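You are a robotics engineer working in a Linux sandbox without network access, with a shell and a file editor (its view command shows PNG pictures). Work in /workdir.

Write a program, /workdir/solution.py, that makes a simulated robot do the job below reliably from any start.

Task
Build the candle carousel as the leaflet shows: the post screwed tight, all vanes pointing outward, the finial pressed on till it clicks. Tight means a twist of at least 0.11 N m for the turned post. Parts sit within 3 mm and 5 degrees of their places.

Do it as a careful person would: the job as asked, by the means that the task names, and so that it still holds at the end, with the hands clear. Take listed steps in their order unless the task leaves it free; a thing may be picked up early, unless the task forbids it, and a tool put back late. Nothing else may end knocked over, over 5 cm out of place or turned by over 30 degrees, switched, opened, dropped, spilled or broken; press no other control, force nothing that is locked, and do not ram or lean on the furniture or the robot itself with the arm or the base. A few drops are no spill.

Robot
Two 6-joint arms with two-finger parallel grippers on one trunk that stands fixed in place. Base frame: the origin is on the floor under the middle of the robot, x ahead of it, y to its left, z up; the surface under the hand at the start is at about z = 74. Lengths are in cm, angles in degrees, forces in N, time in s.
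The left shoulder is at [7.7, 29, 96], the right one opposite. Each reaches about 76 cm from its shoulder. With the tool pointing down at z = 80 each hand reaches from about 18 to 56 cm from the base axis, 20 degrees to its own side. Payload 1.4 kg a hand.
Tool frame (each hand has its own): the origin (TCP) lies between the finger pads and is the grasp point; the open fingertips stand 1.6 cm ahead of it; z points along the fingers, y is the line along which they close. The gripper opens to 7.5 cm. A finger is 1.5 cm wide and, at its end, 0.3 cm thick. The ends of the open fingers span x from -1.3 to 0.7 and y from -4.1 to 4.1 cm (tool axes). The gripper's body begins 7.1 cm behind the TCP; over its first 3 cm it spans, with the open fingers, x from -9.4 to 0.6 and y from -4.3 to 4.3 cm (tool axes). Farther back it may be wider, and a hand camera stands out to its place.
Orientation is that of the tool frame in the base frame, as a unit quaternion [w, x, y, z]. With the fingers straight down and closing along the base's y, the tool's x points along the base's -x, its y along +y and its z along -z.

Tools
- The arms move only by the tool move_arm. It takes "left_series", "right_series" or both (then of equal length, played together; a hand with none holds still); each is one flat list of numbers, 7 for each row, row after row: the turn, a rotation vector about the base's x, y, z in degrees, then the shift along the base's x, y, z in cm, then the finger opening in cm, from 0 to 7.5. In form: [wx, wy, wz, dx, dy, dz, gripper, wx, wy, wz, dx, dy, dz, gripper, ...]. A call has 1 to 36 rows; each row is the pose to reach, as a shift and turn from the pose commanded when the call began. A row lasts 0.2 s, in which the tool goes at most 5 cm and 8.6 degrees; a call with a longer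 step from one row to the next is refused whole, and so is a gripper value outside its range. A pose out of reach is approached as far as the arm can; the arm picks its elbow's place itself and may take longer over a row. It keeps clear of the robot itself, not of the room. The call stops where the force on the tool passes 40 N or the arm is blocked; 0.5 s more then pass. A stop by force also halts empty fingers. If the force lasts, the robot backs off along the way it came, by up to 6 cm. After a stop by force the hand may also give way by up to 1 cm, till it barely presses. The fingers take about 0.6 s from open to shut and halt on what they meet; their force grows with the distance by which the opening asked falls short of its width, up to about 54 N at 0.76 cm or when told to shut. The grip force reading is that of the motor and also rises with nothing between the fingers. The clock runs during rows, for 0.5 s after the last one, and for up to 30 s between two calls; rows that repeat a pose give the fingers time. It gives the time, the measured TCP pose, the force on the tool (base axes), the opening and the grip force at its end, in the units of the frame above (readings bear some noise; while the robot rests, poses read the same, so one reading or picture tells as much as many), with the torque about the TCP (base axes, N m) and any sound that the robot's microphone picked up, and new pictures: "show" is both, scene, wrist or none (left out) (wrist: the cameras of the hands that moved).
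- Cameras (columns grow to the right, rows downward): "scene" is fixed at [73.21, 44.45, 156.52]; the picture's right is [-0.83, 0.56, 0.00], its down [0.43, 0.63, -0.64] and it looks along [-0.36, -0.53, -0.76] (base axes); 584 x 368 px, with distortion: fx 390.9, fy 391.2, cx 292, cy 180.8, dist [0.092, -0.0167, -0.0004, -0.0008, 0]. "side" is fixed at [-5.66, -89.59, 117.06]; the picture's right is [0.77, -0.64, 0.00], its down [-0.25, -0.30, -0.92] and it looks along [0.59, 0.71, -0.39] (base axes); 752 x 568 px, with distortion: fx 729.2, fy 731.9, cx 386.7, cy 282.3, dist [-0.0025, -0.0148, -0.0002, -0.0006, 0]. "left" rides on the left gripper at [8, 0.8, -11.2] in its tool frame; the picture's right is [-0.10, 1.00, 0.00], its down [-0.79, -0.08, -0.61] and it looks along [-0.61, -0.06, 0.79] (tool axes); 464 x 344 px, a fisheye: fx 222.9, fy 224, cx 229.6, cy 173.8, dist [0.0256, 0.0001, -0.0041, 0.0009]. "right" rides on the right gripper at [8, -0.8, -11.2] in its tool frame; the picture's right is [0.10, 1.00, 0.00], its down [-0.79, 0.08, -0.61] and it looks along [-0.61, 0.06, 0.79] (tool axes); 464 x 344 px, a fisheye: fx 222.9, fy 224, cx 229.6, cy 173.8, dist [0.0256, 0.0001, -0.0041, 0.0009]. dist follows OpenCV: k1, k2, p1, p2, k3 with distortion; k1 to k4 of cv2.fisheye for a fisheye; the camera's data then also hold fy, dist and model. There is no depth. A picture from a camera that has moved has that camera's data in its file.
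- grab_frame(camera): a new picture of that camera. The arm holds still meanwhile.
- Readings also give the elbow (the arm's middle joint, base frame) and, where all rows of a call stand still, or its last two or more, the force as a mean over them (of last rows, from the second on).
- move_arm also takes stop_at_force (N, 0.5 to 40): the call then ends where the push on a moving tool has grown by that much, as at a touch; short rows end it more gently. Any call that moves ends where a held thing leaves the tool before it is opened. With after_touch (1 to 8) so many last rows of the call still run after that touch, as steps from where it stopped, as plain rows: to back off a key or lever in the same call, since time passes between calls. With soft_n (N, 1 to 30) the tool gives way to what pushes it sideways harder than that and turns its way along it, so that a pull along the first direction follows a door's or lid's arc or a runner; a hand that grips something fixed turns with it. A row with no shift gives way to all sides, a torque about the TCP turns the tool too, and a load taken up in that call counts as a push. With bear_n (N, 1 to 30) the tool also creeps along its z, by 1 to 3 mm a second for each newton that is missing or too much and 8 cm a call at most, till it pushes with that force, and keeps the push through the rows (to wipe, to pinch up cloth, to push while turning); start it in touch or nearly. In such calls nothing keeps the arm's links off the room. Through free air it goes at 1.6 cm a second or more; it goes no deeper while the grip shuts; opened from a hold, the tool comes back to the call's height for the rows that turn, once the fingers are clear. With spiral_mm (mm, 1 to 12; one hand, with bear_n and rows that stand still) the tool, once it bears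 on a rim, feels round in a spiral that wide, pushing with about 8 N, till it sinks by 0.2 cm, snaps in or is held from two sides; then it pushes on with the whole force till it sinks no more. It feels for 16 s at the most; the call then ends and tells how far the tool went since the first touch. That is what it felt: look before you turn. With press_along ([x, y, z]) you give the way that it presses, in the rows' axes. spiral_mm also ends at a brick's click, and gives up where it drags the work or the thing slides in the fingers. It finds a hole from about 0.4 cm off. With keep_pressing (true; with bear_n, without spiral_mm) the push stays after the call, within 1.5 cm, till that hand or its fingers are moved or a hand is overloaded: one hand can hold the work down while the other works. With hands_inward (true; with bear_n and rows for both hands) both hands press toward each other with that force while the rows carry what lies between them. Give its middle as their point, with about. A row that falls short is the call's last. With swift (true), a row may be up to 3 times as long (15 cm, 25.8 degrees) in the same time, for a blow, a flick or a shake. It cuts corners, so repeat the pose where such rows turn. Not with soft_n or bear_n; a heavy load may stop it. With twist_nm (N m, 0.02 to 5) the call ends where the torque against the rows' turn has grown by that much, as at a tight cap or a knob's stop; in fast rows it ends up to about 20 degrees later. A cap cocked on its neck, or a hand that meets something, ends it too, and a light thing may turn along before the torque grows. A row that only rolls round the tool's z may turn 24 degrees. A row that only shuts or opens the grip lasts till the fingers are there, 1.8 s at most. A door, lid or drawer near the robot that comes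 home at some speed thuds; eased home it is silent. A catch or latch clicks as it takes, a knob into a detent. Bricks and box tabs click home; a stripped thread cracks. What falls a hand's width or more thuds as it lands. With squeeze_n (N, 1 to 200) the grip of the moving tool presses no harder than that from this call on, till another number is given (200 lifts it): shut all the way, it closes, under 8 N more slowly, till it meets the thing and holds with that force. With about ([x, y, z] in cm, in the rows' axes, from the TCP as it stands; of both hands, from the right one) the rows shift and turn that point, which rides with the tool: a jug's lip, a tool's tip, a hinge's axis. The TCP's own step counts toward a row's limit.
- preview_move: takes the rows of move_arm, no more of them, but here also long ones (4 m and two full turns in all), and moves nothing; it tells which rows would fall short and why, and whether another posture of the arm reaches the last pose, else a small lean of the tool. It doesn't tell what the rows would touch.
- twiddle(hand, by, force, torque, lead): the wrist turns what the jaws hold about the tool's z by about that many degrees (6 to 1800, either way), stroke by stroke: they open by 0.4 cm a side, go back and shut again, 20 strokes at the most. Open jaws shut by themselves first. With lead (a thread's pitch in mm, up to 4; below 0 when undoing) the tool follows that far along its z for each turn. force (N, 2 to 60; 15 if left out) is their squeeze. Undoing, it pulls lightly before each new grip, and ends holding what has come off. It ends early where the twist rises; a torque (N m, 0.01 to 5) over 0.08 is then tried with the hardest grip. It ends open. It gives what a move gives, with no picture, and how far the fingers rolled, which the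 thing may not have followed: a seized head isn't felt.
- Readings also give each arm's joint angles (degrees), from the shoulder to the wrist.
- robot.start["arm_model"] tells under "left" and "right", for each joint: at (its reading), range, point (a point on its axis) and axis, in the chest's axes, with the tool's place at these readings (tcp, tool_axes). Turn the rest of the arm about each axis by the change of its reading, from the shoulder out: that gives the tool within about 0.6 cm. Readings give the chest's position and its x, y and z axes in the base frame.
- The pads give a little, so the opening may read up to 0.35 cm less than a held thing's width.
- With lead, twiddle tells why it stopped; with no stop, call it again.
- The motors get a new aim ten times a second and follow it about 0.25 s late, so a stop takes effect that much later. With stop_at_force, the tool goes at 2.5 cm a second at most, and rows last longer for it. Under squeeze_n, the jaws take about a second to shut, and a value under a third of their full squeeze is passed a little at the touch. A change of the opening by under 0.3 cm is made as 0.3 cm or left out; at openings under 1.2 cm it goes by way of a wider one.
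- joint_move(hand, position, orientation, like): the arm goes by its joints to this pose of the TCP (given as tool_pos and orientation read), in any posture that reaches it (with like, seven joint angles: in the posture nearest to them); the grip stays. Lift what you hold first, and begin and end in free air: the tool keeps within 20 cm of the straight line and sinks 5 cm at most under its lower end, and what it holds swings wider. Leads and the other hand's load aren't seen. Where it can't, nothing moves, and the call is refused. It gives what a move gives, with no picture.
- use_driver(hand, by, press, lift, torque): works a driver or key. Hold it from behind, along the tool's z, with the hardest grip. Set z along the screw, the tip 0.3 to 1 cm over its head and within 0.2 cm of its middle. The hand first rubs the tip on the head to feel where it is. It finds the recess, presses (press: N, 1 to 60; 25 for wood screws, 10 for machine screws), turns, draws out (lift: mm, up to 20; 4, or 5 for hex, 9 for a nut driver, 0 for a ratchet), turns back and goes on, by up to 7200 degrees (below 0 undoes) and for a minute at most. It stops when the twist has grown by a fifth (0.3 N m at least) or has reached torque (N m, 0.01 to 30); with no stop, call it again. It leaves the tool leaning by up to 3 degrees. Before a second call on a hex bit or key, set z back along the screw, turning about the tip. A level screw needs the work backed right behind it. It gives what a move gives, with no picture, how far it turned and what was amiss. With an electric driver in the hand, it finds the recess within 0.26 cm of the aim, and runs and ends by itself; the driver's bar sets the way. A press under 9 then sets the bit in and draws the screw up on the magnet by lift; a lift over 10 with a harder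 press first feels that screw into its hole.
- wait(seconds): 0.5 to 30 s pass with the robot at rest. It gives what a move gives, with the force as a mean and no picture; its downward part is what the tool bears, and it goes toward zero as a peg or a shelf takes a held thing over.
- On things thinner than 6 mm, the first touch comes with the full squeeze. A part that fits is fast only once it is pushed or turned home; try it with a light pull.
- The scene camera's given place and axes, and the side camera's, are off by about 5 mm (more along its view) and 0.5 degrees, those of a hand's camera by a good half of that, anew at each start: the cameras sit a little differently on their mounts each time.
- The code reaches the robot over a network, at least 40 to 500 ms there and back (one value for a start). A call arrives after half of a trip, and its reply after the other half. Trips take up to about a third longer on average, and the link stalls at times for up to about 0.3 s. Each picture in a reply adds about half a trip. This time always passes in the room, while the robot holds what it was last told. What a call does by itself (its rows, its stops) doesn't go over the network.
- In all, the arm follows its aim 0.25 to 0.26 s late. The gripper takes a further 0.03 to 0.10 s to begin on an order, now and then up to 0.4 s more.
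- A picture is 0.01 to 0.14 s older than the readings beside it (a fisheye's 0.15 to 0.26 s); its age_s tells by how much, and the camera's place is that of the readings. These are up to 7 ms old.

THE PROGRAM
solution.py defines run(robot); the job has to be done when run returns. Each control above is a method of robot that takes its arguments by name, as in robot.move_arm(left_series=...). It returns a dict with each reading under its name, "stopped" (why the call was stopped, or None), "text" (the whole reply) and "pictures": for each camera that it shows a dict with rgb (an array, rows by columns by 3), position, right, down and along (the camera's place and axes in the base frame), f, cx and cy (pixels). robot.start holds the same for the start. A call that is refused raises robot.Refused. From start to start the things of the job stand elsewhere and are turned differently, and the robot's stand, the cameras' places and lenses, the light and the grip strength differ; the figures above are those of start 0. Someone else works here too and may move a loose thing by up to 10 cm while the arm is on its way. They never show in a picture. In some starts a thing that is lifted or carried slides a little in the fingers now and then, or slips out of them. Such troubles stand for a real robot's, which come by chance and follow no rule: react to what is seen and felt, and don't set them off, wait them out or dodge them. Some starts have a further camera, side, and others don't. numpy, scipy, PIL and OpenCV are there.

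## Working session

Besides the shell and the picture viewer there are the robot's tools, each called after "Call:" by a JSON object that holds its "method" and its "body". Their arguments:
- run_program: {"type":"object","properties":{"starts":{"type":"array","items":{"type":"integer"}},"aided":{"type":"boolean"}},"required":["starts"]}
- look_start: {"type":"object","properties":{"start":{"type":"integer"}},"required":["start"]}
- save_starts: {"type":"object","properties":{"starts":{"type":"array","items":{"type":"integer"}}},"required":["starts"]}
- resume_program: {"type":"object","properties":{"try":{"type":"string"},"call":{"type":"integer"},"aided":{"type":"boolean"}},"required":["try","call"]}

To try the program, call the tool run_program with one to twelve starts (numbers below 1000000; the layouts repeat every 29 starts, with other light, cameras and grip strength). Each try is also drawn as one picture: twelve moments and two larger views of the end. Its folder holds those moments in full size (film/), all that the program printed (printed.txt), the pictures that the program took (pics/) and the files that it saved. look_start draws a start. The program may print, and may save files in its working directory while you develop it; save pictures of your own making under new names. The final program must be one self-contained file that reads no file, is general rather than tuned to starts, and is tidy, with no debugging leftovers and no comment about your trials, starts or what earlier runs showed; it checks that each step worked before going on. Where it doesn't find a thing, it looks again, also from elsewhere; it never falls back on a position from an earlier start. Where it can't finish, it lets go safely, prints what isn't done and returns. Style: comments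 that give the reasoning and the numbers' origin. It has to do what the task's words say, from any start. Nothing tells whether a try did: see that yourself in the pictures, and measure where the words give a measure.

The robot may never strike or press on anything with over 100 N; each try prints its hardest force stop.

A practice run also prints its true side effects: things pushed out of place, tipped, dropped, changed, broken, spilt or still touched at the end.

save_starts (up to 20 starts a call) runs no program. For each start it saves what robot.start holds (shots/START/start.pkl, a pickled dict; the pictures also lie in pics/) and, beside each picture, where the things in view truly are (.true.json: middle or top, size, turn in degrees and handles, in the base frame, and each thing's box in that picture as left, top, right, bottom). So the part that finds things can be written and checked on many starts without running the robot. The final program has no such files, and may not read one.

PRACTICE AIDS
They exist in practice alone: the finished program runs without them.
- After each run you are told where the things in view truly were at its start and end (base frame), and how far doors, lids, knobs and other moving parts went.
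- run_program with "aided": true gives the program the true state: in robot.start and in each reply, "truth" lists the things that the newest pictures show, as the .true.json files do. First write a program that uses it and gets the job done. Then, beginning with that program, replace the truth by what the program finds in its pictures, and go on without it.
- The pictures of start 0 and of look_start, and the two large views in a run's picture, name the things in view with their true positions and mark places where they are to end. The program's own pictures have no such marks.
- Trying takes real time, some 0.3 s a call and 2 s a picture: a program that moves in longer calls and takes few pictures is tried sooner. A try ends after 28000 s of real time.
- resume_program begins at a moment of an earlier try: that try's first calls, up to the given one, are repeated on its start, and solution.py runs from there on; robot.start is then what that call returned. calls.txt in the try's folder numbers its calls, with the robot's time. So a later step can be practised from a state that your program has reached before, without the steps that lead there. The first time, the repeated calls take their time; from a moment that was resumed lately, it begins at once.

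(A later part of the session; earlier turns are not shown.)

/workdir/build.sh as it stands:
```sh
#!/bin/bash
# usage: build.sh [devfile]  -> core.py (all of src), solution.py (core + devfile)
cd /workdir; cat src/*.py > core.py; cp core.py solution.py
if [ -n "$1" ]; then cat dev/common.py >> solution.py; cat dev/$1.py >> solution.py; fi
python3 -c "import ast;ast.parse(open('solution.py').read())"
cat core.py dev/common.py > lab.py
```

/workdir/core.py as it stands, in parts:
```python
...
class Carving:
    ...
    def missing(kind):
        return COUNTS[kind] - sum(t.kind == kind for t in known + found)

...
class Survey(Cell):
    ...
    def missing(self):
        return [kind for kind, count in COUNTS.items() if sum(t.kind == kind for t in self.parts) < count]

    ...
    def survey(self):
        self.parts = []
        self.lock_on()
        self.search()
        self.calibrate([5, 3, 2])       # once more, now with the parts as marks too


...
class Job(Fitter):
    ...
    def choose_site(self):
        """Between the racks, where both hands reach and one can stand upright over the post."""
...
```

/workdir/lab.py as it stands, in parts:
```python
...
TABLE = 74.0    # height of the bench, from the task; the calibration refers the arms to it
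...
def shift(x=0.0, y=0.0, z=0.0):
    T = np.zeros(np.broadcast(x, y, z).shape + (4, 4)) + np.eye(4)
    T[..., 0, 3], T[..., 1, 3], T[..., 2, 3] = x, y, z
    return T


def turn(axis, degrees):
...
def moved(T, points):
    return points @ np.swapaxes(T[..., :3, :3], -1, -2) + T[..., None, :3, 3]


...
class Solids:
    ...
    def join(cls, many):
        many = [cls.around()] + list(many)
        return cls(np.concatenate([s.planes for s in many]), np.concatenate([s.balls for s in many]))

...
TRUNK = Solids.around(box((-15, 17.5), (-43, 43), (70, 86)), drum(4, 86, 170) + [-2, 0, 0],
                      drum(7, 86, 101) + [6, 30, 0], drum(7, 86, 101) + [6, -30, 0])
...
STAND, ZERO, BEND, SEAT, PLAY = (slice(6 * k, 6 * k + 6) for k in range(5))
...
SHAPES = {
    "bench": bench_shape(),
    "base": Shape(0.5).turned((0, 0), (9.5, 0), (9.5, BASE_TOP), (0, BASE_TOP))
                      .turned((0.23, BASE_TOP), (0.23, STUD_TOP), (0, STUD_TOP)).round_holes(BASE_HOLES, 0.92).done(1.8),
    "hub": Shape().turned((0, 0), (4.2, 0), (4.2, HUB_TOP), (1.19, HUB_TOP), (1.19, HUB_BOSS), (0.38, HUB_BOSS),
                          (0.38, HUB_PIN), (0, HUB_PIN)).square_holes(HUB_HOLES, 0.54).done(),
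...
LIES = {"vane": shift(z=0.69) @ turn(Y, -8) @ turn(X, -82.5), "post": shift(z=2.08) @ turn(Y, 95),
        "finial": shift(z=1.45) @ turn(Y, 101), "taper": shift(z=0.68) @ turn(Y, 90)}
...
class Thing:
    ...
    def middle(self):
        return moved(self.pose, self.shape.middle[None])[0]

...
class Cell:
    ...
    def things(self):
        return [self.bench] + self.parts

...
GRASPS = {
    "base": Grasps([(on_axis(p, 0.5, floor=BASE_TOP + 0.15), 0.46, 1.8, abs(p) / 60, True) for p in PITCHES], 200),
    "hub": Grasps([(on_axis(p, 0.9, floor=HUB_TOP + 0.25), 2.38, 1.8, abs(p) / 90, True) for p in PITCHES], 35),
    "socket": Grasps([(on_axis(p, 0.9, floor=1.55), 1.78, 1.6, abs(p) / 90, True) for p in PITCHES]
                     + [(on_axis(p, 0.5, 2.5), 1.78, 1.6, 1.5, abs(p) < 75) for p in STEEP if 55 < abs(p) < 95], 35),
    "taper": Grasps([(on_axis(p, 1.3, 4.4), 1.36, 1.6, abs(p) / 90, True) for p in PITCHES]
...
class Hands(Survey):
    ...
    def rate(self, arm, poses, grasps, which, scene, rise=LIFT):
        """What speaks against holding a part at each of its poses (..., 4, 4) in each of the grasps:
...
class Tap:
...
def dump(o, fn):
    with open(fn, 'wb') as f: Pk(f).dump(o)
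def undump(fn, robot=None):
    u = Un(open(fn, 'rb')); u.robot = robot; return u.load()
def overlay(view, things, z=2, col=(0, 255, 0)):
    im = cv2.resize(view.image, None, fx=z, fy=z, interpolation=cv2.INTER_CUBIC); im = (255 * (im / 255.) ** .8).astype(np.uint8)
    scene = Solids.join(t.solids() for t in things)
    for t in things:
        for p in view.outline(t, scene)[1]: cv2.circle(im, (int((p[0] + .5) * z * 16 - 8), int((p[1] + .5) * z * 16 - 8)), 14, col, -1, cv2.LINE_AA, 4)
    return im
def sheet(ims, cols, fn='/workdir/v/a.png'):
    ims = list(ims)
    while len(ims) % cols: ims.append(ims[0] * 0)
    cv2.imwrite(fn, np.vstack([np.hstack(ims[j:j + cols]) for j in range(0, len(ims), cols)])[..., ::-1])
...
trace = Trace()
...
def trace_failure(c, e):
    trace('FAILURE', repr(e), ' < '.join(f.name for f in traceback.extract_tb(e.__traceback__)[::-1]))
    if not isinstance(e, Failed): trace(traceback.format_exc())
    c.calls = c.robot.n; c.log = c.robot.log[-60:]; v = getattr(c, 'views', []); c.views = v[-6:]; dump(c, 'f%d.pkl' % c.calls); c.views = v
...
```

View /workdir/runs/031_start3/film.png

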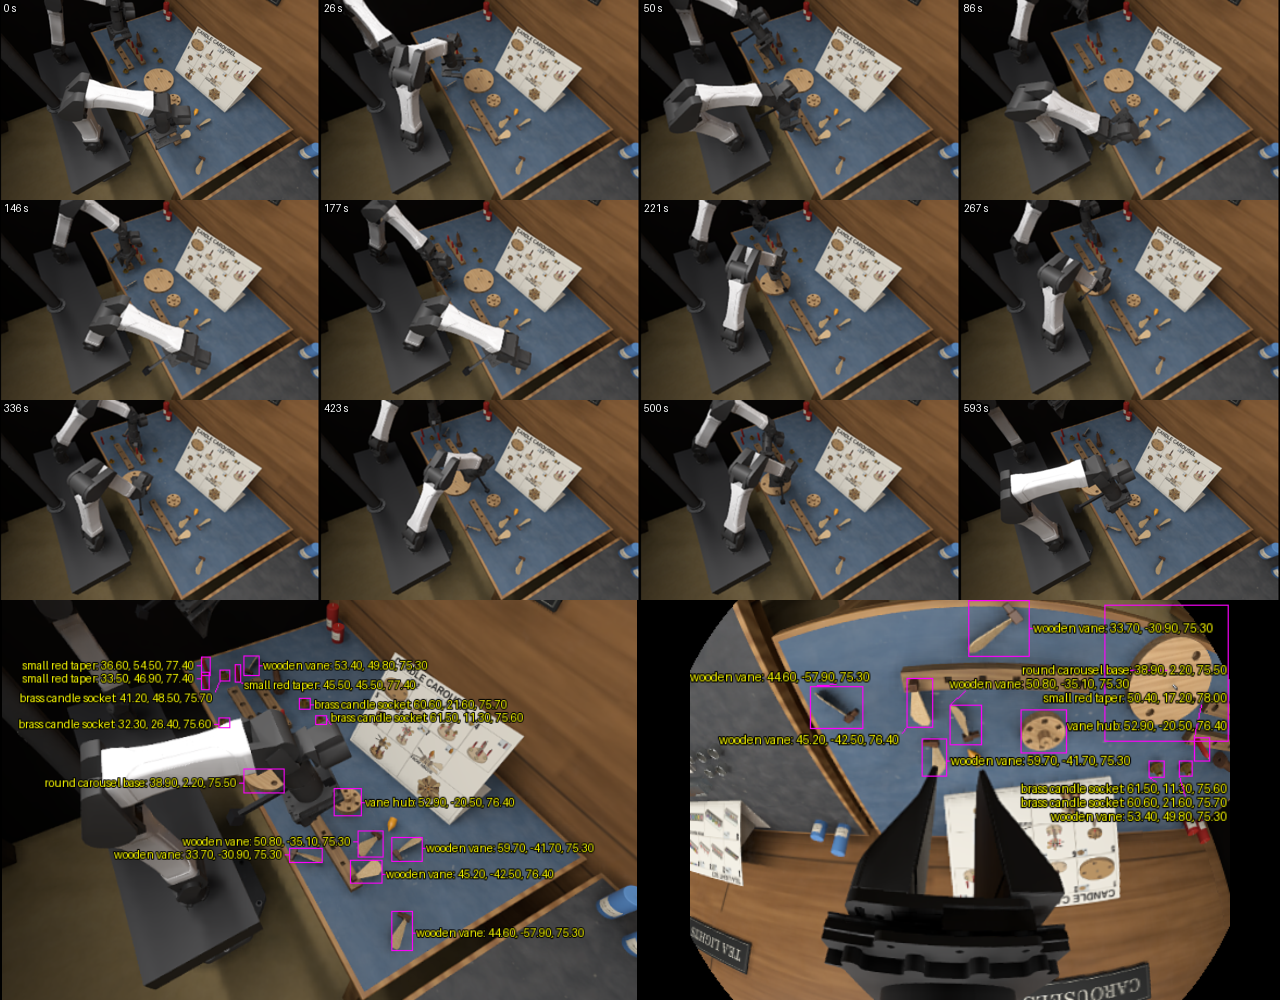

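```bash
cd /workdir && cat src/55_search.py src/70_survey.py; ls runs/*/survey.pkl
```

```text
# ---------------------------------------------------------------------------------------------
# Finding loose parts: carve away all that shows mat, then try the shapes in what is left.
# ---------------------------------------------------------------------------------------------

def attitudes(kind, usual):
    """The usual ways for a part to rest, or all ways to lean; so dense that an end is under 1 cm off."""
    if kind == "base" or usual:
        stands = np.eye(4)[None][:kind in ("base", "hub", "socket", "finial")]
        return np.concatenate([stands] + ([turn(Z, np.arange(0, 360, 5)) @ LIES[kind]] if kind in LIES else []))
    if kind == "vane":
        yaw, pitch, roll = grid(np.arange(0, 360, 10), np.arange(-38, 33, 10), np.arange(-82, 270, 20))
        return turn(Z, yaw) @ turn(Y, pitch) @ turn(X, roll)
    if kind == "post":
        yaw, tilt = grid(np.arange(0, 360, 5), np.arange(70, 111, 5))
    else:
        yaw, tilt = grid(np.arange(0, 360, 15), np.arange(10, 171, 10))
    return turn(Z, yaw) @ turn(Y, tilt)


class Carving:
    """The layer over the bench in small cubes, each with how far at least it is from any thing."""
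    STEP = 0.4

    def __init__(self, views, bench, low, high):
        self.views, self.bench = views, bench
        self.low = np.array([low[0], low[1], TABLE - 0.6])
        axes = [np.arange(a, b, self.STEP) for a, b in zip(self.low, (high[0], high[1], TABLE + 7.5))]
        self.size = np.array([len(a) for a in axes])
        # One picture may err, as at a glint, so the second largest distance counts.
        largest, self.far = np.zeros((2, self.size.prod()), np.float32)
        looks = np.zeros(len(largest), int)
        for view in views:
            distances = view.open_mat()
            undecided = np.flatnonzero(self.far < 0.9)
            for k in np.array_split(undecided, 1 + len(undecided) // 100000):
                P = moved(inverse(view.pose), self.points(k))
                uv = view.project(P)
                seen = view.framed(P, uv)
                k, (u, v) = k[seen], np.rint(uv[seen]).astype(int).T
                far = np.maximum(distances[v, u] - 1.5, 0) * norm(P[seen]) / view.focal[0]
                self.far[k] = np.maximum(self.far[k], np.minimum(largest[k], far))
                largest[k] = np.maximum(largest[k], far)
                looks[k] += 1
        self.far = np.maximum(self.far, largest / 2)
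        self.far.reshape(self.size)[..., 0] = 9     # under the bench top
        self.solid = np.exp(-(self.far / 0.3) ** 2)
        self.known = np.zeros(len(self.far), bool)
        # Seeds are cubes that stand against the mat in some picture, and that no known thing explains.
        self.seeds = np.flatnonzero((self.far < 0.1) & (looks >= 2))
        over = moved(inverse(bench.pose), self.points(self.seeds))
        self.seeds = self.seeds[(over[:, 0] > -1) & (np.abs(over[:, 1]) < BENCH_HALF_WIDTH - 1) & (over[:, 2] > 0.3)
                                & (FURNITURE.clearance(spheres(over)[:, None]) > 1)]
        self.grounds, self.odd = [], []
        for view in views:
            points, eye = self.points(self.seeds), view.pose[:3, 3]
            ground = eye + (points - eye) * ((eye[2] - TABLE - 0.05) / np.maximum(eye[2] - points[:, 2], 0.1))[:, None]
            x, y, _ = moved(inverse(bench.pose), ground).T
            odd = (x > 0.5) & (x < BENCH_DEPTH - 8) & (np.abs(y) < BENCH_HALF_WIDTH - 1.5)
            odd[odd] = view.colours(ground[odd])[1]
            self.grounds.append(ground)
            self.odd.append(odd)
        self.explain(Solids.join([bench.solids(), FURNITURE.at(bench.pose).grown(1.5)]))

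    def points(self, index):
        return self.low + self.STEP * np.stack(np.unravel_index(index, self.size), -1)

    def index(self, points):
        cell = np.rint((points - self.low) / self.STEP).astype(int)
        return np.ravel_multi_index(np.moveaxis(cell, -1, 0), self.size, mode="clip")

    def explain(self, solids):
        """Take note of something that is known to be there."""
        self.known[self.seeds[solids.clearance(spheres(self.points(self.seeds))[:, None]) < -0.1]] = True
        for view, ground, odd in zip(self.views, self.grounds, self.odd):
            odd[odd] = ~solids.grown(0.35).hide(ground[odd], view.pose[:3, 3])

    def unexplained(self, least=2):
        return self.points(self.seeds[np.sum(self.odd, 0) >= least])

    def guesses(self, kind, count, usual):
        """The likeliest poses of such a part: its skin in what is left, its halo in what is gone."""
        shape, poses, seeds = SHAPES[kind], attitudes(kind, usual), self.unexplained()
        poses[:, :3, 3] = -poses[:, :3, :3] @ shape.middle
        marks, halo = moved(poses, shape.marks), moved(poses, shape.halo)
        fits, odd, found = np.where(self.known, 0, self.solid), np.zeros(self.size), []
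        odd.flat[self.seeds] = np.minimum(np.sum(self.odd, 0) / 4, 1)
        explains = fits * (0.4 + 0.6 * ndimage.maximum_filter(odd, 3).ravel())
        for at in range(0, len(poses), 100):
            lift = seeds[:, 2] - TABLE + marks[at:at + 100, :, 2].min(1)[:, None]
            i, j = np.nonzero((lift > -0.35) & (lift < (0.35 if usual else 2.4)))
            i += at
            for mark in range(8):
                keep = self.far[self.index(seeds[j] + marks[i, mark])] < 0.7
                i, j = i[keep], j[keep]
            i, j = (a[::1 + len(i) // 10000] for a in (i, j))
            score = (explains[self.index(seeds[j, None] + marks[i])].mean(1)
                     - 0.6 * fits[self.index(seeds[j, None] + halo[i])].mean(1))
            found.append(np.c_[score, i, j][np.argsort(-score)[:3000]])
        found = np.vstack(found)
        i, j = found[np.argsort(-found[:, 0]), 1:].astype(int).T
        poses = shift(*seeds[j].T) @ poses[i]
        ends = moved(poses, shape.marks[:6] if kind == "vane" else np.outer([0, 2], shape.middle))
        out = []
        while len(poses) and len(out) < count:
            out.append(poses[0])
            other = norm(ends - ends[0]).max(1) > 1.6
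            poses, ends = poses[other], ends[other]
        return out

    def allows(self, thing):
        marks = moved(thing.pose, thing.shape.marks)
        inside = ((marks > self.low) & (marks < self.low + self.STEP * self.size)).all(1)
        return inside.any() and np.mean(self.far[self.index(marks[inside])] < 0.6) > 0.85


def tells_of(ray):
    """What a look along a ray tells of a point's place, as an information matrix; 1 from 20 cm."""
    return (np.eye(3) - unit(ray)[..., None] * unit(ray)[..., None, :]) / (norm(ray)[..., None, None] / 20) ** 2


def telling_views(views, thing, scene, count):
    """Those views that see the thing largest and from the most different sides."""
    points, tells = moved(thing.pose, thing.shape.marks[:12]), []
    for view in views:
        eye = view.pose[:3, 3]
        share = (view.colours(points)[1] & ~scene.hide(points, eye)).mean()
        tells.append(share * tells_of(thing.middle - eye))
    tells, known, chosen = np.array(tells), 0.04 * np.eye(3), []
    for _ in range(count):
        k = np.argmax(np.linalg.det(known + tells))
        if tells[k].any():
            chosen.append(views[k])
        known, tells[k] = known + tells[k], 0
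    return chosen


def turn_to_holes(views, thing):
    """Turn a base or hub about its axis till its holes lie on the darkest spots."""
    holes = BASE_HOLES if thing.kind == "base" else HUB_HOLES
    yaws = np.arange(0, 360 / len(holes), 2.0)
    points = (thing.pose @ turn(Z, yaws)[:, None] @ holes)[..., :3, 3]
    dark = np.zeros(len(yaws))
    for view in views:
        rgb, seen = view.colours(points.reshape(-1, 3))
        if seen.any():
            light = rgb[:, 0] / max(np.median(rgb[seen, 0]), 1)
            dark += (seen * np.clip(1 - light, 0, 0.6)).reshape(len(yaws), -1).sum(1)
    thing.pose = thing.pose @ turn(Z, yaws[np.argmax(ndimage.uniform_filter1d(dark, 3, mode="wrap"))])


def settle(views, thing, others):
    """Fit a guess to the pictures. Returns the share of its edges that they bear out."""
    scene = Solids.join(t.solids() for t in others)
    views = telling_views(views, thing, scene, 6)
    if len(views) < 2:
        return 0.0
    things = others + [thing]
    upright = thing.tilt < 1 and thing.pose[2, 3] < TABLE + 0.36
    adjust(views, {thing: 2 * (STANDING if upright else LYING)}, things, [8, 6, 4, 3], camera_doubt=None)
    if upright or thing.kind in ("base", "hub") and thing.tilt < 4 and abs(thing.pose[2, 3] - TABLE) < 0.3:
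        thing.pose = frame(thing.pose[:3, 0], UP, np.r_[thing.pose[:2, 3], TABLE])
        if thing.kind in ("base", "hub"):
            turn_to_holes(views, thing)
        adjust(views, {thing: STANDING}, things, [4, 3, 2], camera_doubt=None)
    share, count = support(views, thing, Solids.join([scene, thing.solids()]))
    if thing.kind == "vane":    # the blade looks alike both ways round; the peg's place must not show mat
        peg = [view.colours(moved(thing.pose, box((0,), (0,), (-0.5, -1.0)))) for view in views]
        share -= 0.4 * np.mean([is_mat(rgb) & seen for rgb, seen in peg])
    return share * min(1, count / 60)


def overlaps(thing, others):
    """Whether a guess lies for a good part inside something known."""
    inner = spheres(moved(thing.pose, thing.shape.marks))[:, None]
    return np.mean(Solids.join(t.solids() for t in others).clearance(inner) < 0.2) > 0.5


def find_parts(views, bench, known, low, high):
    """The parts that are not among the known ones, as far as these views show them between two corners."""
    carving, found, doubtful = Carving(views, bench, low, high), [], []
    for thing in known:
        carving.explain(thing.solids())
    seats = {"taper": bench.pose @ TAPER_RACK_SEATS, "vane": bench.pose @ VANE_RACK_HOLES,
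             "socket": bench.pose @ SOCKET_RACK_HOLES @ shift(z=-DISH)}
    # A vane or taper that is turned end over end about its middle looks much the same.
    twins = {"vane": BLADE @ turn(X, 180) @ inverse(BLADE), "taper": shift(z=6.3) @ turn(X, 180)}

    def missing(kind):
        return COUNTS[kind] - sum(t.kind == kind for t in known + found)

    def take(thing):
        found.append(thing)
        carving.explain(thing.solids())

    for usual in (True, False):
        for kind in filter(missing, COUNTS):
            for pose in list(seats.get(kind, ())) * usual + carving.guesses(kind, 3 * missing(kind) + 5, usual):
                tries = [Thing(kind, pose)]
                if not missing(kind) or overlaps(tries[0], known + found) or not carving.allows(tries[0]):
                    continue
                shares = [settle(views, tries[0], [bench] + known + found)]
                while kind in twins and len(tries) < 3 and shares[-1] == max(shares) > 0.25:
                    tries.append(Thing(kind, tries[-1].pose @ twins[kind]))
                    shares.append(settle(views, tries[-1], [bench] + known + found))
                if overlaps(tries[np.argmax(shares)], known + found):
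                    continue
                if max(shares) > 0.66:
                    take(tries[np.argmax(shares)])
                else:
                    doubtful.append((max(shares), tries[np.argmax(shares)]))
                tries[np.argmax(shares)].share = max(shares)
    for share, thing in sorted(doubtful, key=lambda pair: -pair[0]):
        if share > 0.48 and missing(thing.kind) and not overlaps(thing, known + found):
            take(thing)
    find_parts.rest = [(round(a, 2), t.kind) for a, t in sorted(doubtful, key=lambda pair: -pair[0]) if not overlaps(t, known + found)][:3]
    return found, carving.unexplained(max(2, len(views) // 4))


# ---------------------------------------------------------------------------------------------
# The survey: find the bench, calibrate the arms on it, then find the parts.
# ---------------------------------------------------------------------------------------------

def find_bench(views):
    """The bench's pose to a cm or two, from its racks against the mat, in uncalibrated pictures."""
    xs, ys = np.arange(5, 80, 0.5), np.arange(-80, 80, 0.5)
    px, py = np.meshgrid(np.arange(-3, 26, 0.5), np.arange(-48, 48, 0.5), indexing="ij")
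    outside = np.min([np.maximum(np.abs(px - T[0, 3]) - half_x, np.abs(py - T[1, 3]) - half_y)
                      for T, half_x, half_y, _ in RACKS], 0)
    wood, mat = (outside < 0) | (px < -1), ((outside > 1) & (outside < 4)) | ((px > 1.5) & (px < 4))
    pattern = (wood / wood.sum() - mat / mat.sum()).astype(np.float32)
    total = 0
    for view in views:
        rgb, seen = view.colours(box(xs, ys, (TABLE + 1,)))
        plan = (seen * np.where(is_mat(rgb), -1, 1)).reshape(len(xs), len(ys)).astype(np.float32)
        total = total + cv2.dilate(cv2.matchTemplate(plan, pattern, cv2.TM_CCORR), np.ones((5, 5)))
    i, j = np.unravel_index(np.argmax(cv2.GaussianBlur(total, (0, 0), 2)), total.shape)
    return shift(xs[i] - px[0, 0], ys[j] - py[0, 0], TABLE)


def swing_onto(view, bench):
    """Turn an uncalibrated camera, by up to 8 degrees each way, till the racks' outline has mat outside it."""
    P, uv, normal, outer = view.outline(bench, bench.solids())
    if outer.sum() < 20:
        return
    P, normal = P[outer], normal[outer]
    # The bench's front edge is the one outline that has its mat on the inside.
    sign = np.where(moved(inverse(bench.pose) @ view.pose, P)[:, 0] < 1, -1, 1)
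    across = 4 * unit(view.slopes(P, normal)) * (sign * norm(P) / view.focal[0])[:, None]
    mat = cv2.GaussianBlur(is_mat(view.image.astype(np.float32)).astype(np.float32), (0, 0), 2)
    turns = np.stack(grid(np.arange(-7, 7.1), np.arange(-7, 7.1), np.arange(-8, 8.1, 2), 0, 0, 0), -1)
    sides = []
    for side in (P + across, P - across):
        uv = view.project(moved(motion(-turns), side[::2])).astype(np.float32)
        sides.append(cv2.remap(mat, uv[..., 0], uv[..., 1], cv2.INTER_NEAREST, borderMode=cv2.BORDER_REPLICATE))
    view.slip = turns[np.argmax((sides[0] - sides[1]).mean(1) - 0.001 * (turns ** 2).sum(1))]
    view.place()


class Survey(Cell):
    def calibrate(self, reaches, camera_doubt=CAMERA_DOUBT):
        doubts = {self.bench: np.array([1e-3, 1e-3, 0.5, 3, 3, 1e-3])}
        doubts.update({t: t.doubt for t in self.parts})
        adjust(self.views, doubts, self.things(), reaches, beliefs=self.beliefs, camera_doubt=camera_doubt)

    def sweep(self, points, known, count, distance):
        for _ in range(count):
            for arm in self.arms:
                arm.fix = np.eye(4)
                if arm.held is None and self.viewpoint(arm, points, known, distance):
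                    self.views.append(self.snap(arm))

    def lock_on(self):
        """Find the bench and calibrate both arms on its racks."""
        for arm in self.arms:
            self.rest(arm)
        self.views = []
        points = box(np.arange(30, 56, 6), np.arange(-54, 55, 6), (TABLE,))
        known = np.zeros((len(points), 3, 3))
        for _ in range(3):
            self.bench = None
            self.sweep(points, known, 4, (24, 32))
            self.beliefs = {arm: seat_from_fingers([v for v in self.views if v.arm is arm]) for arm in self.arms}
            for view in self.views:
                view.arm.errors, view.slip = self.beliefs[view.arm][0].copy(), np.zeros(6)
                view.place()
            self.bench = Thing("bench", find_bench(self.views))
            for view in self.views:
                swing_onto(view, self.bench)
            for turn_doubt, reach in ((3, 8), (1.5, 6), (0.8, 5), (0.4, 4)):
                self.calibrate([reach] * 2, CAMERA_DOUBT * turn_doubt / CAMERA_DOUBT[0])
            for view in self.views:     # one that locked on wrongly starts afresh from the common fit
                view.slip = np.zeros(6)
            self.calibrate([8, 5, 3, 2])
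            shares = [support([v for v in self.views if v.arm is arm], self.bench, self.bench.solids())[0] for arm in self.arms]
            if min(shares) > 0.45:
                return
        raise Failed("the bench with its racks was not found")

    def bench_points(self, spacing, z=1.0):
        """Points over the bench that an arm can reach."""
        points = moved(self.bench.pose, box(np.arange(0, 58, spacing), np.arange(-63, 64, spacing), (z,)))
        near = cdist(points[:, :2], [(6, 30), (6, -30)]).min(1) < 76
        return points[near & (FURNITURE.at(self.bench.pose).clearance(spheres(points)[:, None]) > 0)]

    def missing(self):
        return [kind for kind, count in COUNTS.items() if sum(t.kind == kind for t in self.parts) < count]

    def search(self, centre=None, radius=14):
        """Look for the missing parts round a place, or all over the bench."""
        low, high = self.bench.pose[:2, 3] + (-9, -BENCH_HALF_WIDTH), self.bench.pose[:2, 3] + (55, BENCH_HALF_WIDTH)
        points = self.bench_points(6 if centre is None else 3)
        if centre is not None:
            low, high = np.maximum(low, centre[:2] - radius - 6), np.minimum(high, centre[:2] + radius + 6)
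            points = points[np.argsort(norm(points[:, :2] - centre[:2]))[:int(radius ** 2 / 3)]]
        # Till they are found, the whole layer that they may fill is kept clear of.
        height = 8.5 if "taper" in self.missing() else 5.5
        if "base" in self.missing():
            height = max([height] + [t.middle[2] + t.shape.size - t.line()[-1].pose[2, 3] for t in self.parts if t.host])
        self.clutter = Solids.around(box(*zip(low, high), (TABLE, TABLE + height)))
        known = np.zeros((len(points), 3, 3))
        if self.parts:
            self.views = []
        else:
            known = self.in_sight(np.array([view.pose for view in self.views]), points).sum(0)
        self.sweep(points, known, (7 if centre is None else 4), np.add((12, 22), max(height, 4 + 4 * (centre is None))))
        self.clutter = Solids.around()
        if self.parts:
            for view in self.views:
                adjust([view], {}, self.things(), [5, 3, 2], self.things())
        else:
            self.calibrate([8, 5, 3, 2])
        found, rest = find_parts(self.views, self.bench, [t for t in self.parts if t.in_hand is None], low, high)
        for thing, seat in product(found, self.bench.pose @ TAPER_RACK_SEATS):
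            if thing.kind == "taper" and thing.tilt < 6 and norm(thing.middle - seat[:3, 3] - thing.shape.middle) < 0.6:
                thing.pose = thing.anchor = seat    # the rack tells its place better than the pictures do
        self.parts += found
        trace("found", [(t.kind, np.round(t.middle, 1), round(t.tilt)) for t in found], "missing", self.missing())
        return rest

    def recover(self, centre=None):
        """Find whatever is missing: near where it was, then anywhere, then at what is left unexplained."""
        for attempt in range(5):
            if not self.missing():
                return
            rest = self.search(centre)
            centre = rest[self.random.integers(len(rest))] if centre is None and len(rest) else None
        if self.missing():
            raise Failed("not found: " + ", ".join(self.missing()))

    def survey(self):
        self.parts = []
        self.lock_on()
        self.search()
        self.calibrate([5, 3, 2])       # once more, now with the parts as marks too
runs/010_start0/survey.pkl
runs/011_start0/survey.pkl
runs/012_start0/survey.pkl
runs/012_start1/survey.pkl
runs/013_start0/survey.pkl
runs/013_start1/survey.pkl
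runs/013_start3/survey.pkl
runs/013_start4/survey.pkl
runs/013_start5/survey.pkl
runs/013_start8/survey.pkl
runs/014_start0/survey.pkl
runs/014_start1/survey.pkl
```

```bash
cd /workdir && cat > t51.py <<'EOF'
from lab import *
c=undump('runs/'+sys.argv[1]+'.pkl')
for t in c.parts: print(t.kind,t.middle,round(t.tilt))
print(len(c.views))
sheet([overlay(v,c.things(),1) for v in c.views[-6:]],3)
EOF
OMP_NUM_THREADS=1 python t51.py 031_start11/f162; ls runs/031_start11/pics | head -30
```

```text
base [56.31 -7.82 75.5 ] 0
hub [ 60.66 -29.35  76.37] 0
taper [49.8   6.96 77.95] 0
taper [49.77 14.19 77.96] 0
taper [49.74 21.41 77.96] 0
taper [49.7  28.63 77.95] 0
finial [ 51.25 -52.35  75.13] 100
vane [ 58.17 -40.47  75.17] 82
vane [ 37.18 -25.68  75.28] 81
vane [ 34.09 -54.46  75.17] 82
socket [37.81 -4.24 75.68] 1
vane [ 45.17 -50.3   74.84] 40
socket [60.31 19.28 75.63] 0
vane [ 52.02 -64.88  75.18] 83
socket [37.17  2.44 75.64] 0
socket [59.26  7.74 75.63] 0
vane [ 44.66 -50.12  74.92] 163
6
000_left.json
000_left.png
000_right.json
000_right.png
000_scene.json
000_scene.png
000_side.json
000_side.png
005_left.json
005_left.png
008_right.json
008_right.png
011_left.json
011_left.png
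014_right.json
014_right.png
017_left.json
017_left.png
020_right.json
020_right.png
022_left.json
022_left.png
025_right.json
025_right.png
028_left.json
028_left.png
031_right.json
031_right.png
033_left.json
033_left.png
```

View /workdir/v/a.png

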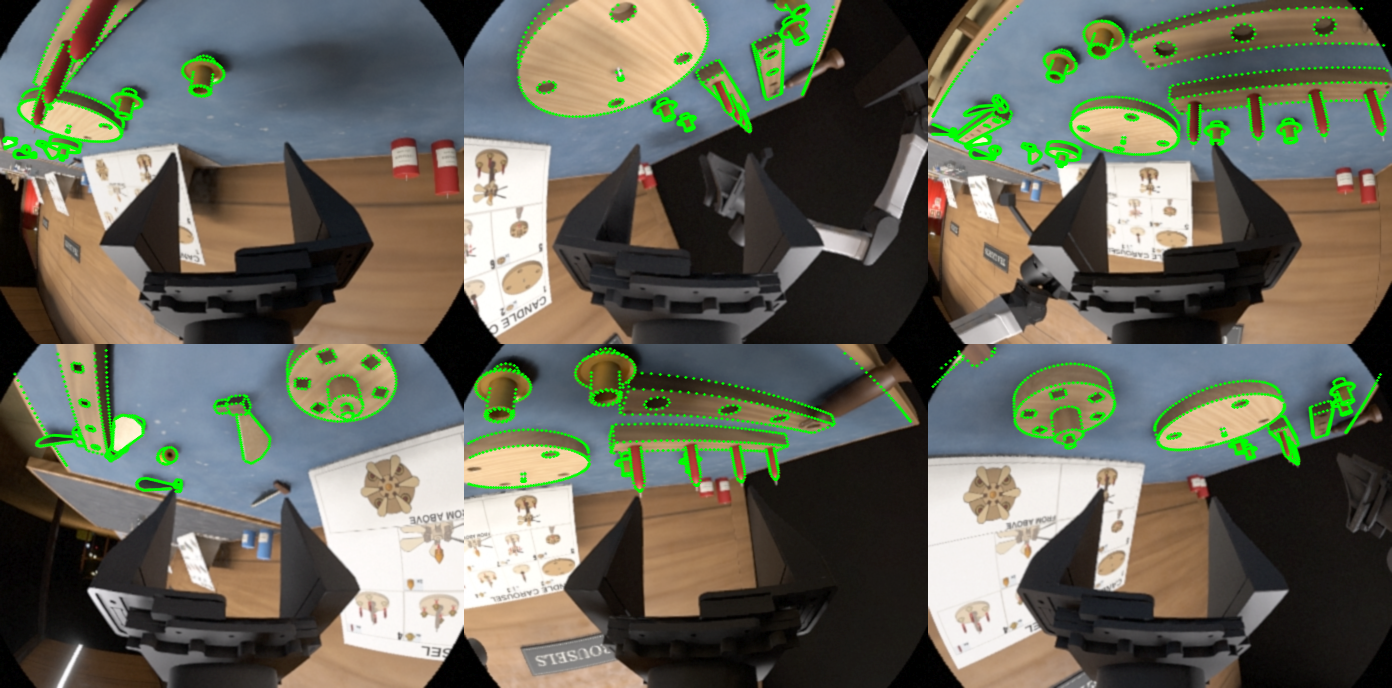

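View /workdir/runs/031_start11/pics/000_scene.png

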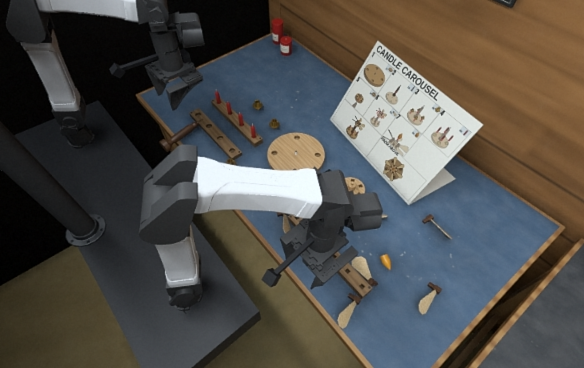

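```bash
cd /workdir && cat truth.py | head -20; cat > t52.py <<'EOF'
from lab import *
import truth
for s in range(29):
    try: th=truth.things(s)
    except Exception as e: print(s,e); continue
    if s==0: print(list(th.items())[:1] if isinstance(th,dict) else th[:1])
    break
EOF
OMP_NUM_THREADS=1 python t52.py; cat t10.py
```

```text
import json,glob,pickle
def things(s):
    out=[]
    for f in sorted(glob.glob(f'shots/{s}/pics/*.true.json')):
        for t in json.load(open(f))['things']:
            if not any(o['name']==t['name'] and o['centre']==t['centre'] for o in out): out.append(t)
    return sorted(out,key=lambda t:t['name'])
def start(s): return pickle.load(open(f'shots/{s}/start.pkl','rb'))
[{'name': 'brass candle socket', 'centre': [62.7, 5.5, 75.6], 'size': [3.8, 3.8, 3.3], 'yaw': 167.0, 'tilt': 0, 'foot_top_z': [74.0, 77.3], 'box': [207, 219, 223, 235]}]
from lab import *
import truth,glob
def kind_of(n): return 'base' if 'base' in n else 'hub' if 'hub' in n else 'taper' if 'taper' in n else 'socket' if 'socket' in n else 'vane' if 'vane' in n else None
def compare(c,s):
    th=truth.things(s%29); out=[]; off=None
    tp=[t for t in c.parts if t.kind=='taper']
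    off=np.mean([t['centre'] for t in th if 'taper' in t['name']],0)[:2]-c.bench.pose[:2,3]-(19.8,28.8)
    for t in c.parts:
        cand=[o for o in th if kind_of(o['name'])==t.kind]
        txt=f"{t.kind[:3]}{getattr(t,'share',0):.2f}"
        if cand:
            o=min(cand,key=lambda o:norm(np.array(o['centre'][:2])-off-t.middle[:2])); d=norm(np.array(o['centre'][:2])-off-t.middle[:2])
            if d>1.3 or abs(o['tilt']-t.tilt)>5: txt+=f"!d{d:.1f}t{t.tilt:.0f}/{o['tilt']}"
        else: txt+=f"t{t.tilt:.0f}"
        out.append(txt)
    for o in th:
        if not any(t.kind==kind_of(o['name']) and norm(np.array(o['centre'][:2])-off-t.middle[:2])<1.6 for t in c.parts): out.append('MISSING '+o['name']+str(o['centre']))
    return ' '.join(out)
if __name__=='__main__':
  for s in map(int,sys.argv[1:]):
    c=undump(sorted(glob.glob(f'runs/*_start{s}/survey.pkl'))[-1]); t0=time.time(); b=c.bench.pose[:2,3]
    c.parts,rest=find_parts(c.views,c.bench,[],b+(-9,-64),b+(55,64))
    print(s,len(c.parts),'t',round(time.time()-t0),len(rest),compare(c,s),find_parts.rest,flush=True)
    dump(c,f'v/det{s}.pkl')
```

```bash
cd /workdir && cat > t52.py <<'EOF'
from lab import *
import truth
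for s in range(29):
    th=truth.things(s); out=[]
    for t in th:
        n=t['name']
        k='base' if 'base' in n else 'hub' if 'hub' in n else 'taper' if 'taper' in n else 'socket' if 'socket' in n else 'vane' if 'vane' in n else None
        if k is None: continue
        d=cdist([t['centre'][:2]],[(6,30),(6,-30)]).min()
        if d>56: out.append(f"{k}{d:.0f}{np.round(t['centre'][:2]).astype(int)}")
    print(s,sum('vane' in t['name'] and 'hub' not in t['name'] for t in th),' '.join(out))
EOF
OMP_NUM_THREADS=1 python t52.py
```

```text
0 6 socket62[63  6]
1 6 base61[64 11]
2 6 vane59[ 62 -48]
3 6 socket59[62 11] socket58[63 22]
4 6 socket65[70 40] socket66[71 20]
5 6 socket58[58 -5] hub60[61  4] vane61[ 65 -17] vane65[ 71 -36]
6 6 
7 6 
8 6 socket63[68 41] base61[67 26] hub57[55  2] vane57[ 61 -14]
9 6 socket59[65 34]
10 6 socket60[66 32] socket61[66 21] hub63[ 64 -54] vane57[ 63 -29]
11 6 socket58[60  8] vane58[ 52 -65] vane69[ 71 -54]
12 6 socket58[64 31] socket58[63 18] base61[59  0] hub57[ 63 -24] vane62[ 67 -44]
13 6 
14 6 socket59[64 38] socket71[77 24] base63[61  0] hub62[ 67 -19] vane61[ 64 -50]
15 6 base70[70  2] vane57[ 53 -63]
16 6 socket61[64 14] socket60[66 40] vane59[ 64 -42]
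17 6 socket58[56  0] hub60[ 58 -59] vane64[ 56 -70]
18 6 socket61[63  8] vane57[ 48 -69] vane56[ 57 -53] vane56[ 61 -40]
19 6 
20 6 socket60[66 28] socket67[69  7] vane58[ 63 -42]
21 6 socket63[63 -4] vane56[ 45 -70]
22 6 socket58[62 16] socket57[58  5] socket62[64 -9] vane59[ 60 -56] vane56[ 59 -48]
23 6 
24 6 base56[ 59 -10] hub59[ 65 -28] vane62[ 65 -50]
25 6 socket59[64 16]
26 6 socket60[66 37] vane57[ 63 -29] vane57[ 61 -18]
27 6 socket61[67 27] hub59[ 63 -15]
28 6 socket63[68 19]
```

```bash
cd /workdir && cat > t53.py <<'EOF'
from lab import *
c=undump('runs/031_start3/f98.pkl'); arm=c.arms[0]; arm.fix=np.eye(4); arm.errors[STAND]=0
scene=TRUNK
for kind in ('socket','base','hub','finial','vane','post'):
    g=GRASPS[kind]; every=np.arange(len(g.cost))
    yaws=np.arange(0,360,15) if kind in LIES else [0]
    out=[]
    for yaw in yaws:
        pose=turn(Z,yaw)@LIES[kind] if kind in LIES else np.eye(4)
        mid=moved(pose,SHAPES[kind].middle[None])[0]*(1,1,0)
        best=0
        for r in range(74,44,-1):
            P=shift(6+r,30,TABLE)@shift(*-mid)@pose
            if np.isfinite(c.rate(arm,P@g.turns,g,every,scene)).any(): best=r; break
        out.append(best)
    print(kind,out,flush=True)
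EOF
OMP_NUM_THREADS=1 python t53.py
```

```text
socket [69]
base [71]
hub [71]
finial [70, 69, 68, 65, 60, 55, 52, 55, 59, 61, 64, 65, 65, 65, 64, 61, 59, 55, 52, 55, 60, 65, 68, 69]
vane [66, 62, 64, 66, 66, 65, 64, 61, 58, 57, 64, 68, 72, 74, 74, 74, 71, 69, 69, 70, 72, 72, 71, 69]
post [70, 69, 67, 64, 61, 61, 59, 59, 61, 64, 67, 69, 69, 69, 67, 64, 61, 59, 59, 61, 61, 64, 67, 69]
```

```bash
cd /workdir && cat > dev/survey.py <<'EOF'
def run(robot):
    robot = Tap(robot); trace.robot = robot; c = Job(robot)
    try:
        c.survey(); c.choose_site()
    except Exception as e:
        trace_failure(c, e); print('CRASH', repr(e))
    c.calls = robot.n; c.log = []; dump(c, 'survey.pkl'); print(len(c.parts), c.missing())
EOF
./build.sh survey && for s in 1 2 8; do echo "== $s"; grep -n "FAILURE" runs/031_start$s/trace.txt | cut -c1-170 | head -24; done; grep -h -A14 "screw " runs/031_start1/trace.txt | head -0; for s in 1 2 8; do grep "  turn\|screw" runs/031_start$s/trace.txt | awk '{printf "%s/%s ", $5,$6}'; echo; done
```

```text
== 1
80:[186 342s] FAILURE Failed('the left arm has no free way') reach < screw < tighten < step < work
242:[482 934s] FAILURE Failed('the left arm has no free way') reach < enter < fit < step < work
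243:[485 969s] FAILURE Failed('the left arm has no free way') reach < enter < fit < step < work
254:[505 1017s] FAILURE Failed('the left arm has no free way') reach < enter < fit < step < work
255:[508 1037s] FAILURE Failed('the left arm has no free way') reach < enter < fit < step < work
266:[529 1080s] FAILURE Failed('the left arm has no free way') reach < enter < fit < step < work
267:[532 1100s] FAILURE Failed('the left arm has no free way') reach < enter < fit < step < work
== 2
11:[127 292s] FAILURE Lost('the socket is not where it was') pick < move_aside < set_base < step < work
94:[280 558s] FAILURE Failed('the left arm has no free way') reach < screw < tighten < step < work
492:[968 1701s] FAILURE Lost('the vane is not where it was') expect < pick < fetch < fit < step < work
558:[1104 1939s] FAILURE Blocked('no way was found to take the vane') choose < fetch < fit < step < work
562:[1117 1969s] FAILURE Blocked('no way was found to take the vane') choose < fetch < fit < step < work
566:[1130 2012s] FAILURE Blocked('no way was found to take the vane') choose < fetch < fit < step < work
568:[1130 2013s] FAILURE Blocked('no way was found to take the vane') choose < fetch < fit < step < work
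570:[1130 2015s] FAILURE Blocked('no way was found to take the vane') choose < fetch < fit < step < work
572:[1130 2016s] FAILURE Blocked('no way was found to take the vane') choose < fetch < fit < step < work
574:[1130 2018s] FAILURE Blocked('no way was found to take the vane') choose < fetch < fit < step < work
== 8
215:[450 911s] FAILURE Refused('row 1 steps farther than a row can; nothing moved') _answer < call < g < send < follow < travel < reach < pick < fetch < fit < step < work
260:[473 959s] FAILURE Failed('the left arm has no free way') reach < enter < fit < step < work
311:[551 1095s] FAILURE Failed("the taper doesn't sit in its place") leave < fit < step < work
443:[776 1464s] FAILURE Failed('the left arm has no free way') reach < pick < fetch < fit < step < work
517:[908 1665s] FAILURE Blocked('no way was found to take the vane') choose < fetch < fit < step < work
522:[921 1700s] FAILURE Failed('the left arm has no free way') reach < pick < fetch < fit < step < work
523:[921 1701s] FAILURE Blocked('no way was found to take the vane') choose < fetch < fit < step < work
526:[921 1715s] FAILURE Failed('the left arm has no free way') reach < pick < fetch < fit < step < work
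527:[921 1716s] FAILURE Blocked('no way was found to take the vane') choose < fetch < fit < step < work
530:[921 1731s] FAILURE Failed('the left arm has no free way') reach < pick < fetch < fit < step < work
531:[921 1732s] FAILURE Blocked('no way was found to take the vane') choose < fetch < fit < step < work
562:[977 1822s] FAILURE Blocked('no way was found to take the vane') choose < fetch < fit < step < work
566:[990 1847s] FAILURE Blocked('no way was found to take the vane') choose < fetch < fit < step < work
572:[1002 1881s] FAILURE Blocked('no way was found to take the vane') choose < fetch < fit < step < work
573:[1010 1900s] FAILURE LinAlgError('SVD did not converge') _raise_linalgerror_svd_nonconvergence < svd < scipy.spatial.transform._rotation.Rotation.from_matrix < number
610:[1012 1903s] FAILURE LinAlgError('SVD did not converge') _raise_linalgerror_svd_nonconvergence < svd < scipy.spatial.transform._rotation.Rotation.from_matrix < number
647:[1016 1909s] FAILURE LinAlgError('SVD did not converge') _raise_linalgerror_svd_nonconvergence < svd < scipy.spatial.transform._rotation.Rotation.from_matrix < number
684:[1018 1911s] FAILURE LinAlgError('SVD did not converge') _raise_linalgerror_svd_nonconvergence < svd < scipy.spatial.transform._rotation.Rotation.from_matrix < number
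721:[1020 1914s] FAILURE LinAlgError('SVD did not converge') _raise_linalgerror_svd_nonconvergence < svd < scipy.spatial.transform._rotation.Rotation.from_matrix < number
758:[1024 1920s] FAILURE LinAlgError('SVD did not converge') _raise_linalgerror_svd_nonconvergence < svd < scipy.spatial.transform._rotation.Rotation.from_matrix < number
795:[1026 1922s] FAILURE LinAlgError('SVD did not converge') _raise_linalgerror_svd_nonconvergence < svd < scipy.spatial.transform._rotation.Rotation.from_matrix < number
832:[1027 1924s] FAILURE LinAlgError('SVD did not converge') _raise_linalgerror_svd_nonconvergence < svd < scipy.spatial.transform._rotation.Rotation.from_matrix < number
72.0/-156.0 left/arm 72.0/-156.0 0.09/2.13 0.09/2.13 0.11/2.13 0.1/2.13 0.09/2.13 0.15/2.08 0.08/2.08 0.08/2.08 0.14/2.08 0.09/2.08 0.1/2.03 0.11/2.03 0.09/2.03 0.14/2.03 0.11/2.03 0.1/1.94 0.13/1.94 0.09/1.94 0.11/1.94 0.12/1.94 0.09/1.86 0.11/1.86 0.12/1.86 0.1/1.86 0.09/1.86 0.17/1.8 0.13/1.8 0.08/1.8 0.13/1.8 0.12/1.8 0.14/1.74 0.53/1.74 
66.0/-162.0 left/arm 66.0/-162.0 0.13/2.13 0.14/2.13 0.13/2.13 0.13/2.13 0.14/2.13 0.13/2.06 0.13/2.06 0.14/2.06 0.13/2.06 0.13/2.06 0.08/1.99 0.11/1.99 0.13/1.99 0.1/1.99 0.11/1.99 0.13/1.9 0.12/1.9 0.12/1.9 0.1/1.9 0.14/1.9 0.11/1.82 0.13/1.82 0.16/1.82 0.13/1.82 0.14/1.82 0.12/1.75 0.13/1.75 0.12/1.75 0.1/1.75 0.1/1.75 0.23/1.72 0.41/1.72 
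78.0/-144.0 0.13/2.05 0.12/2.05 0.13/2.05 0.12/2.05 0.12/2.05 0.11/2.01 0.08/2.01 0.09/2.01 0.08/2.01 0.11/2.01 0.13/1.92 0.09/1.92 0.13/1.92 0.12/1.92 0.11/1.92 0.1/1.86 0.09/1.86 0.15/1.86 0.1/1.86 0.06/1.86 0.11/1.82 0.1/1.82 0.12/1.82 0.12/1.82 0.09/1.82 0.11/1.76 0.08/1.76 0.11/1.76 0.09/1.76 0.08/1.76 0.09/1.72 0.17/1.72 0.44/1.72 
```

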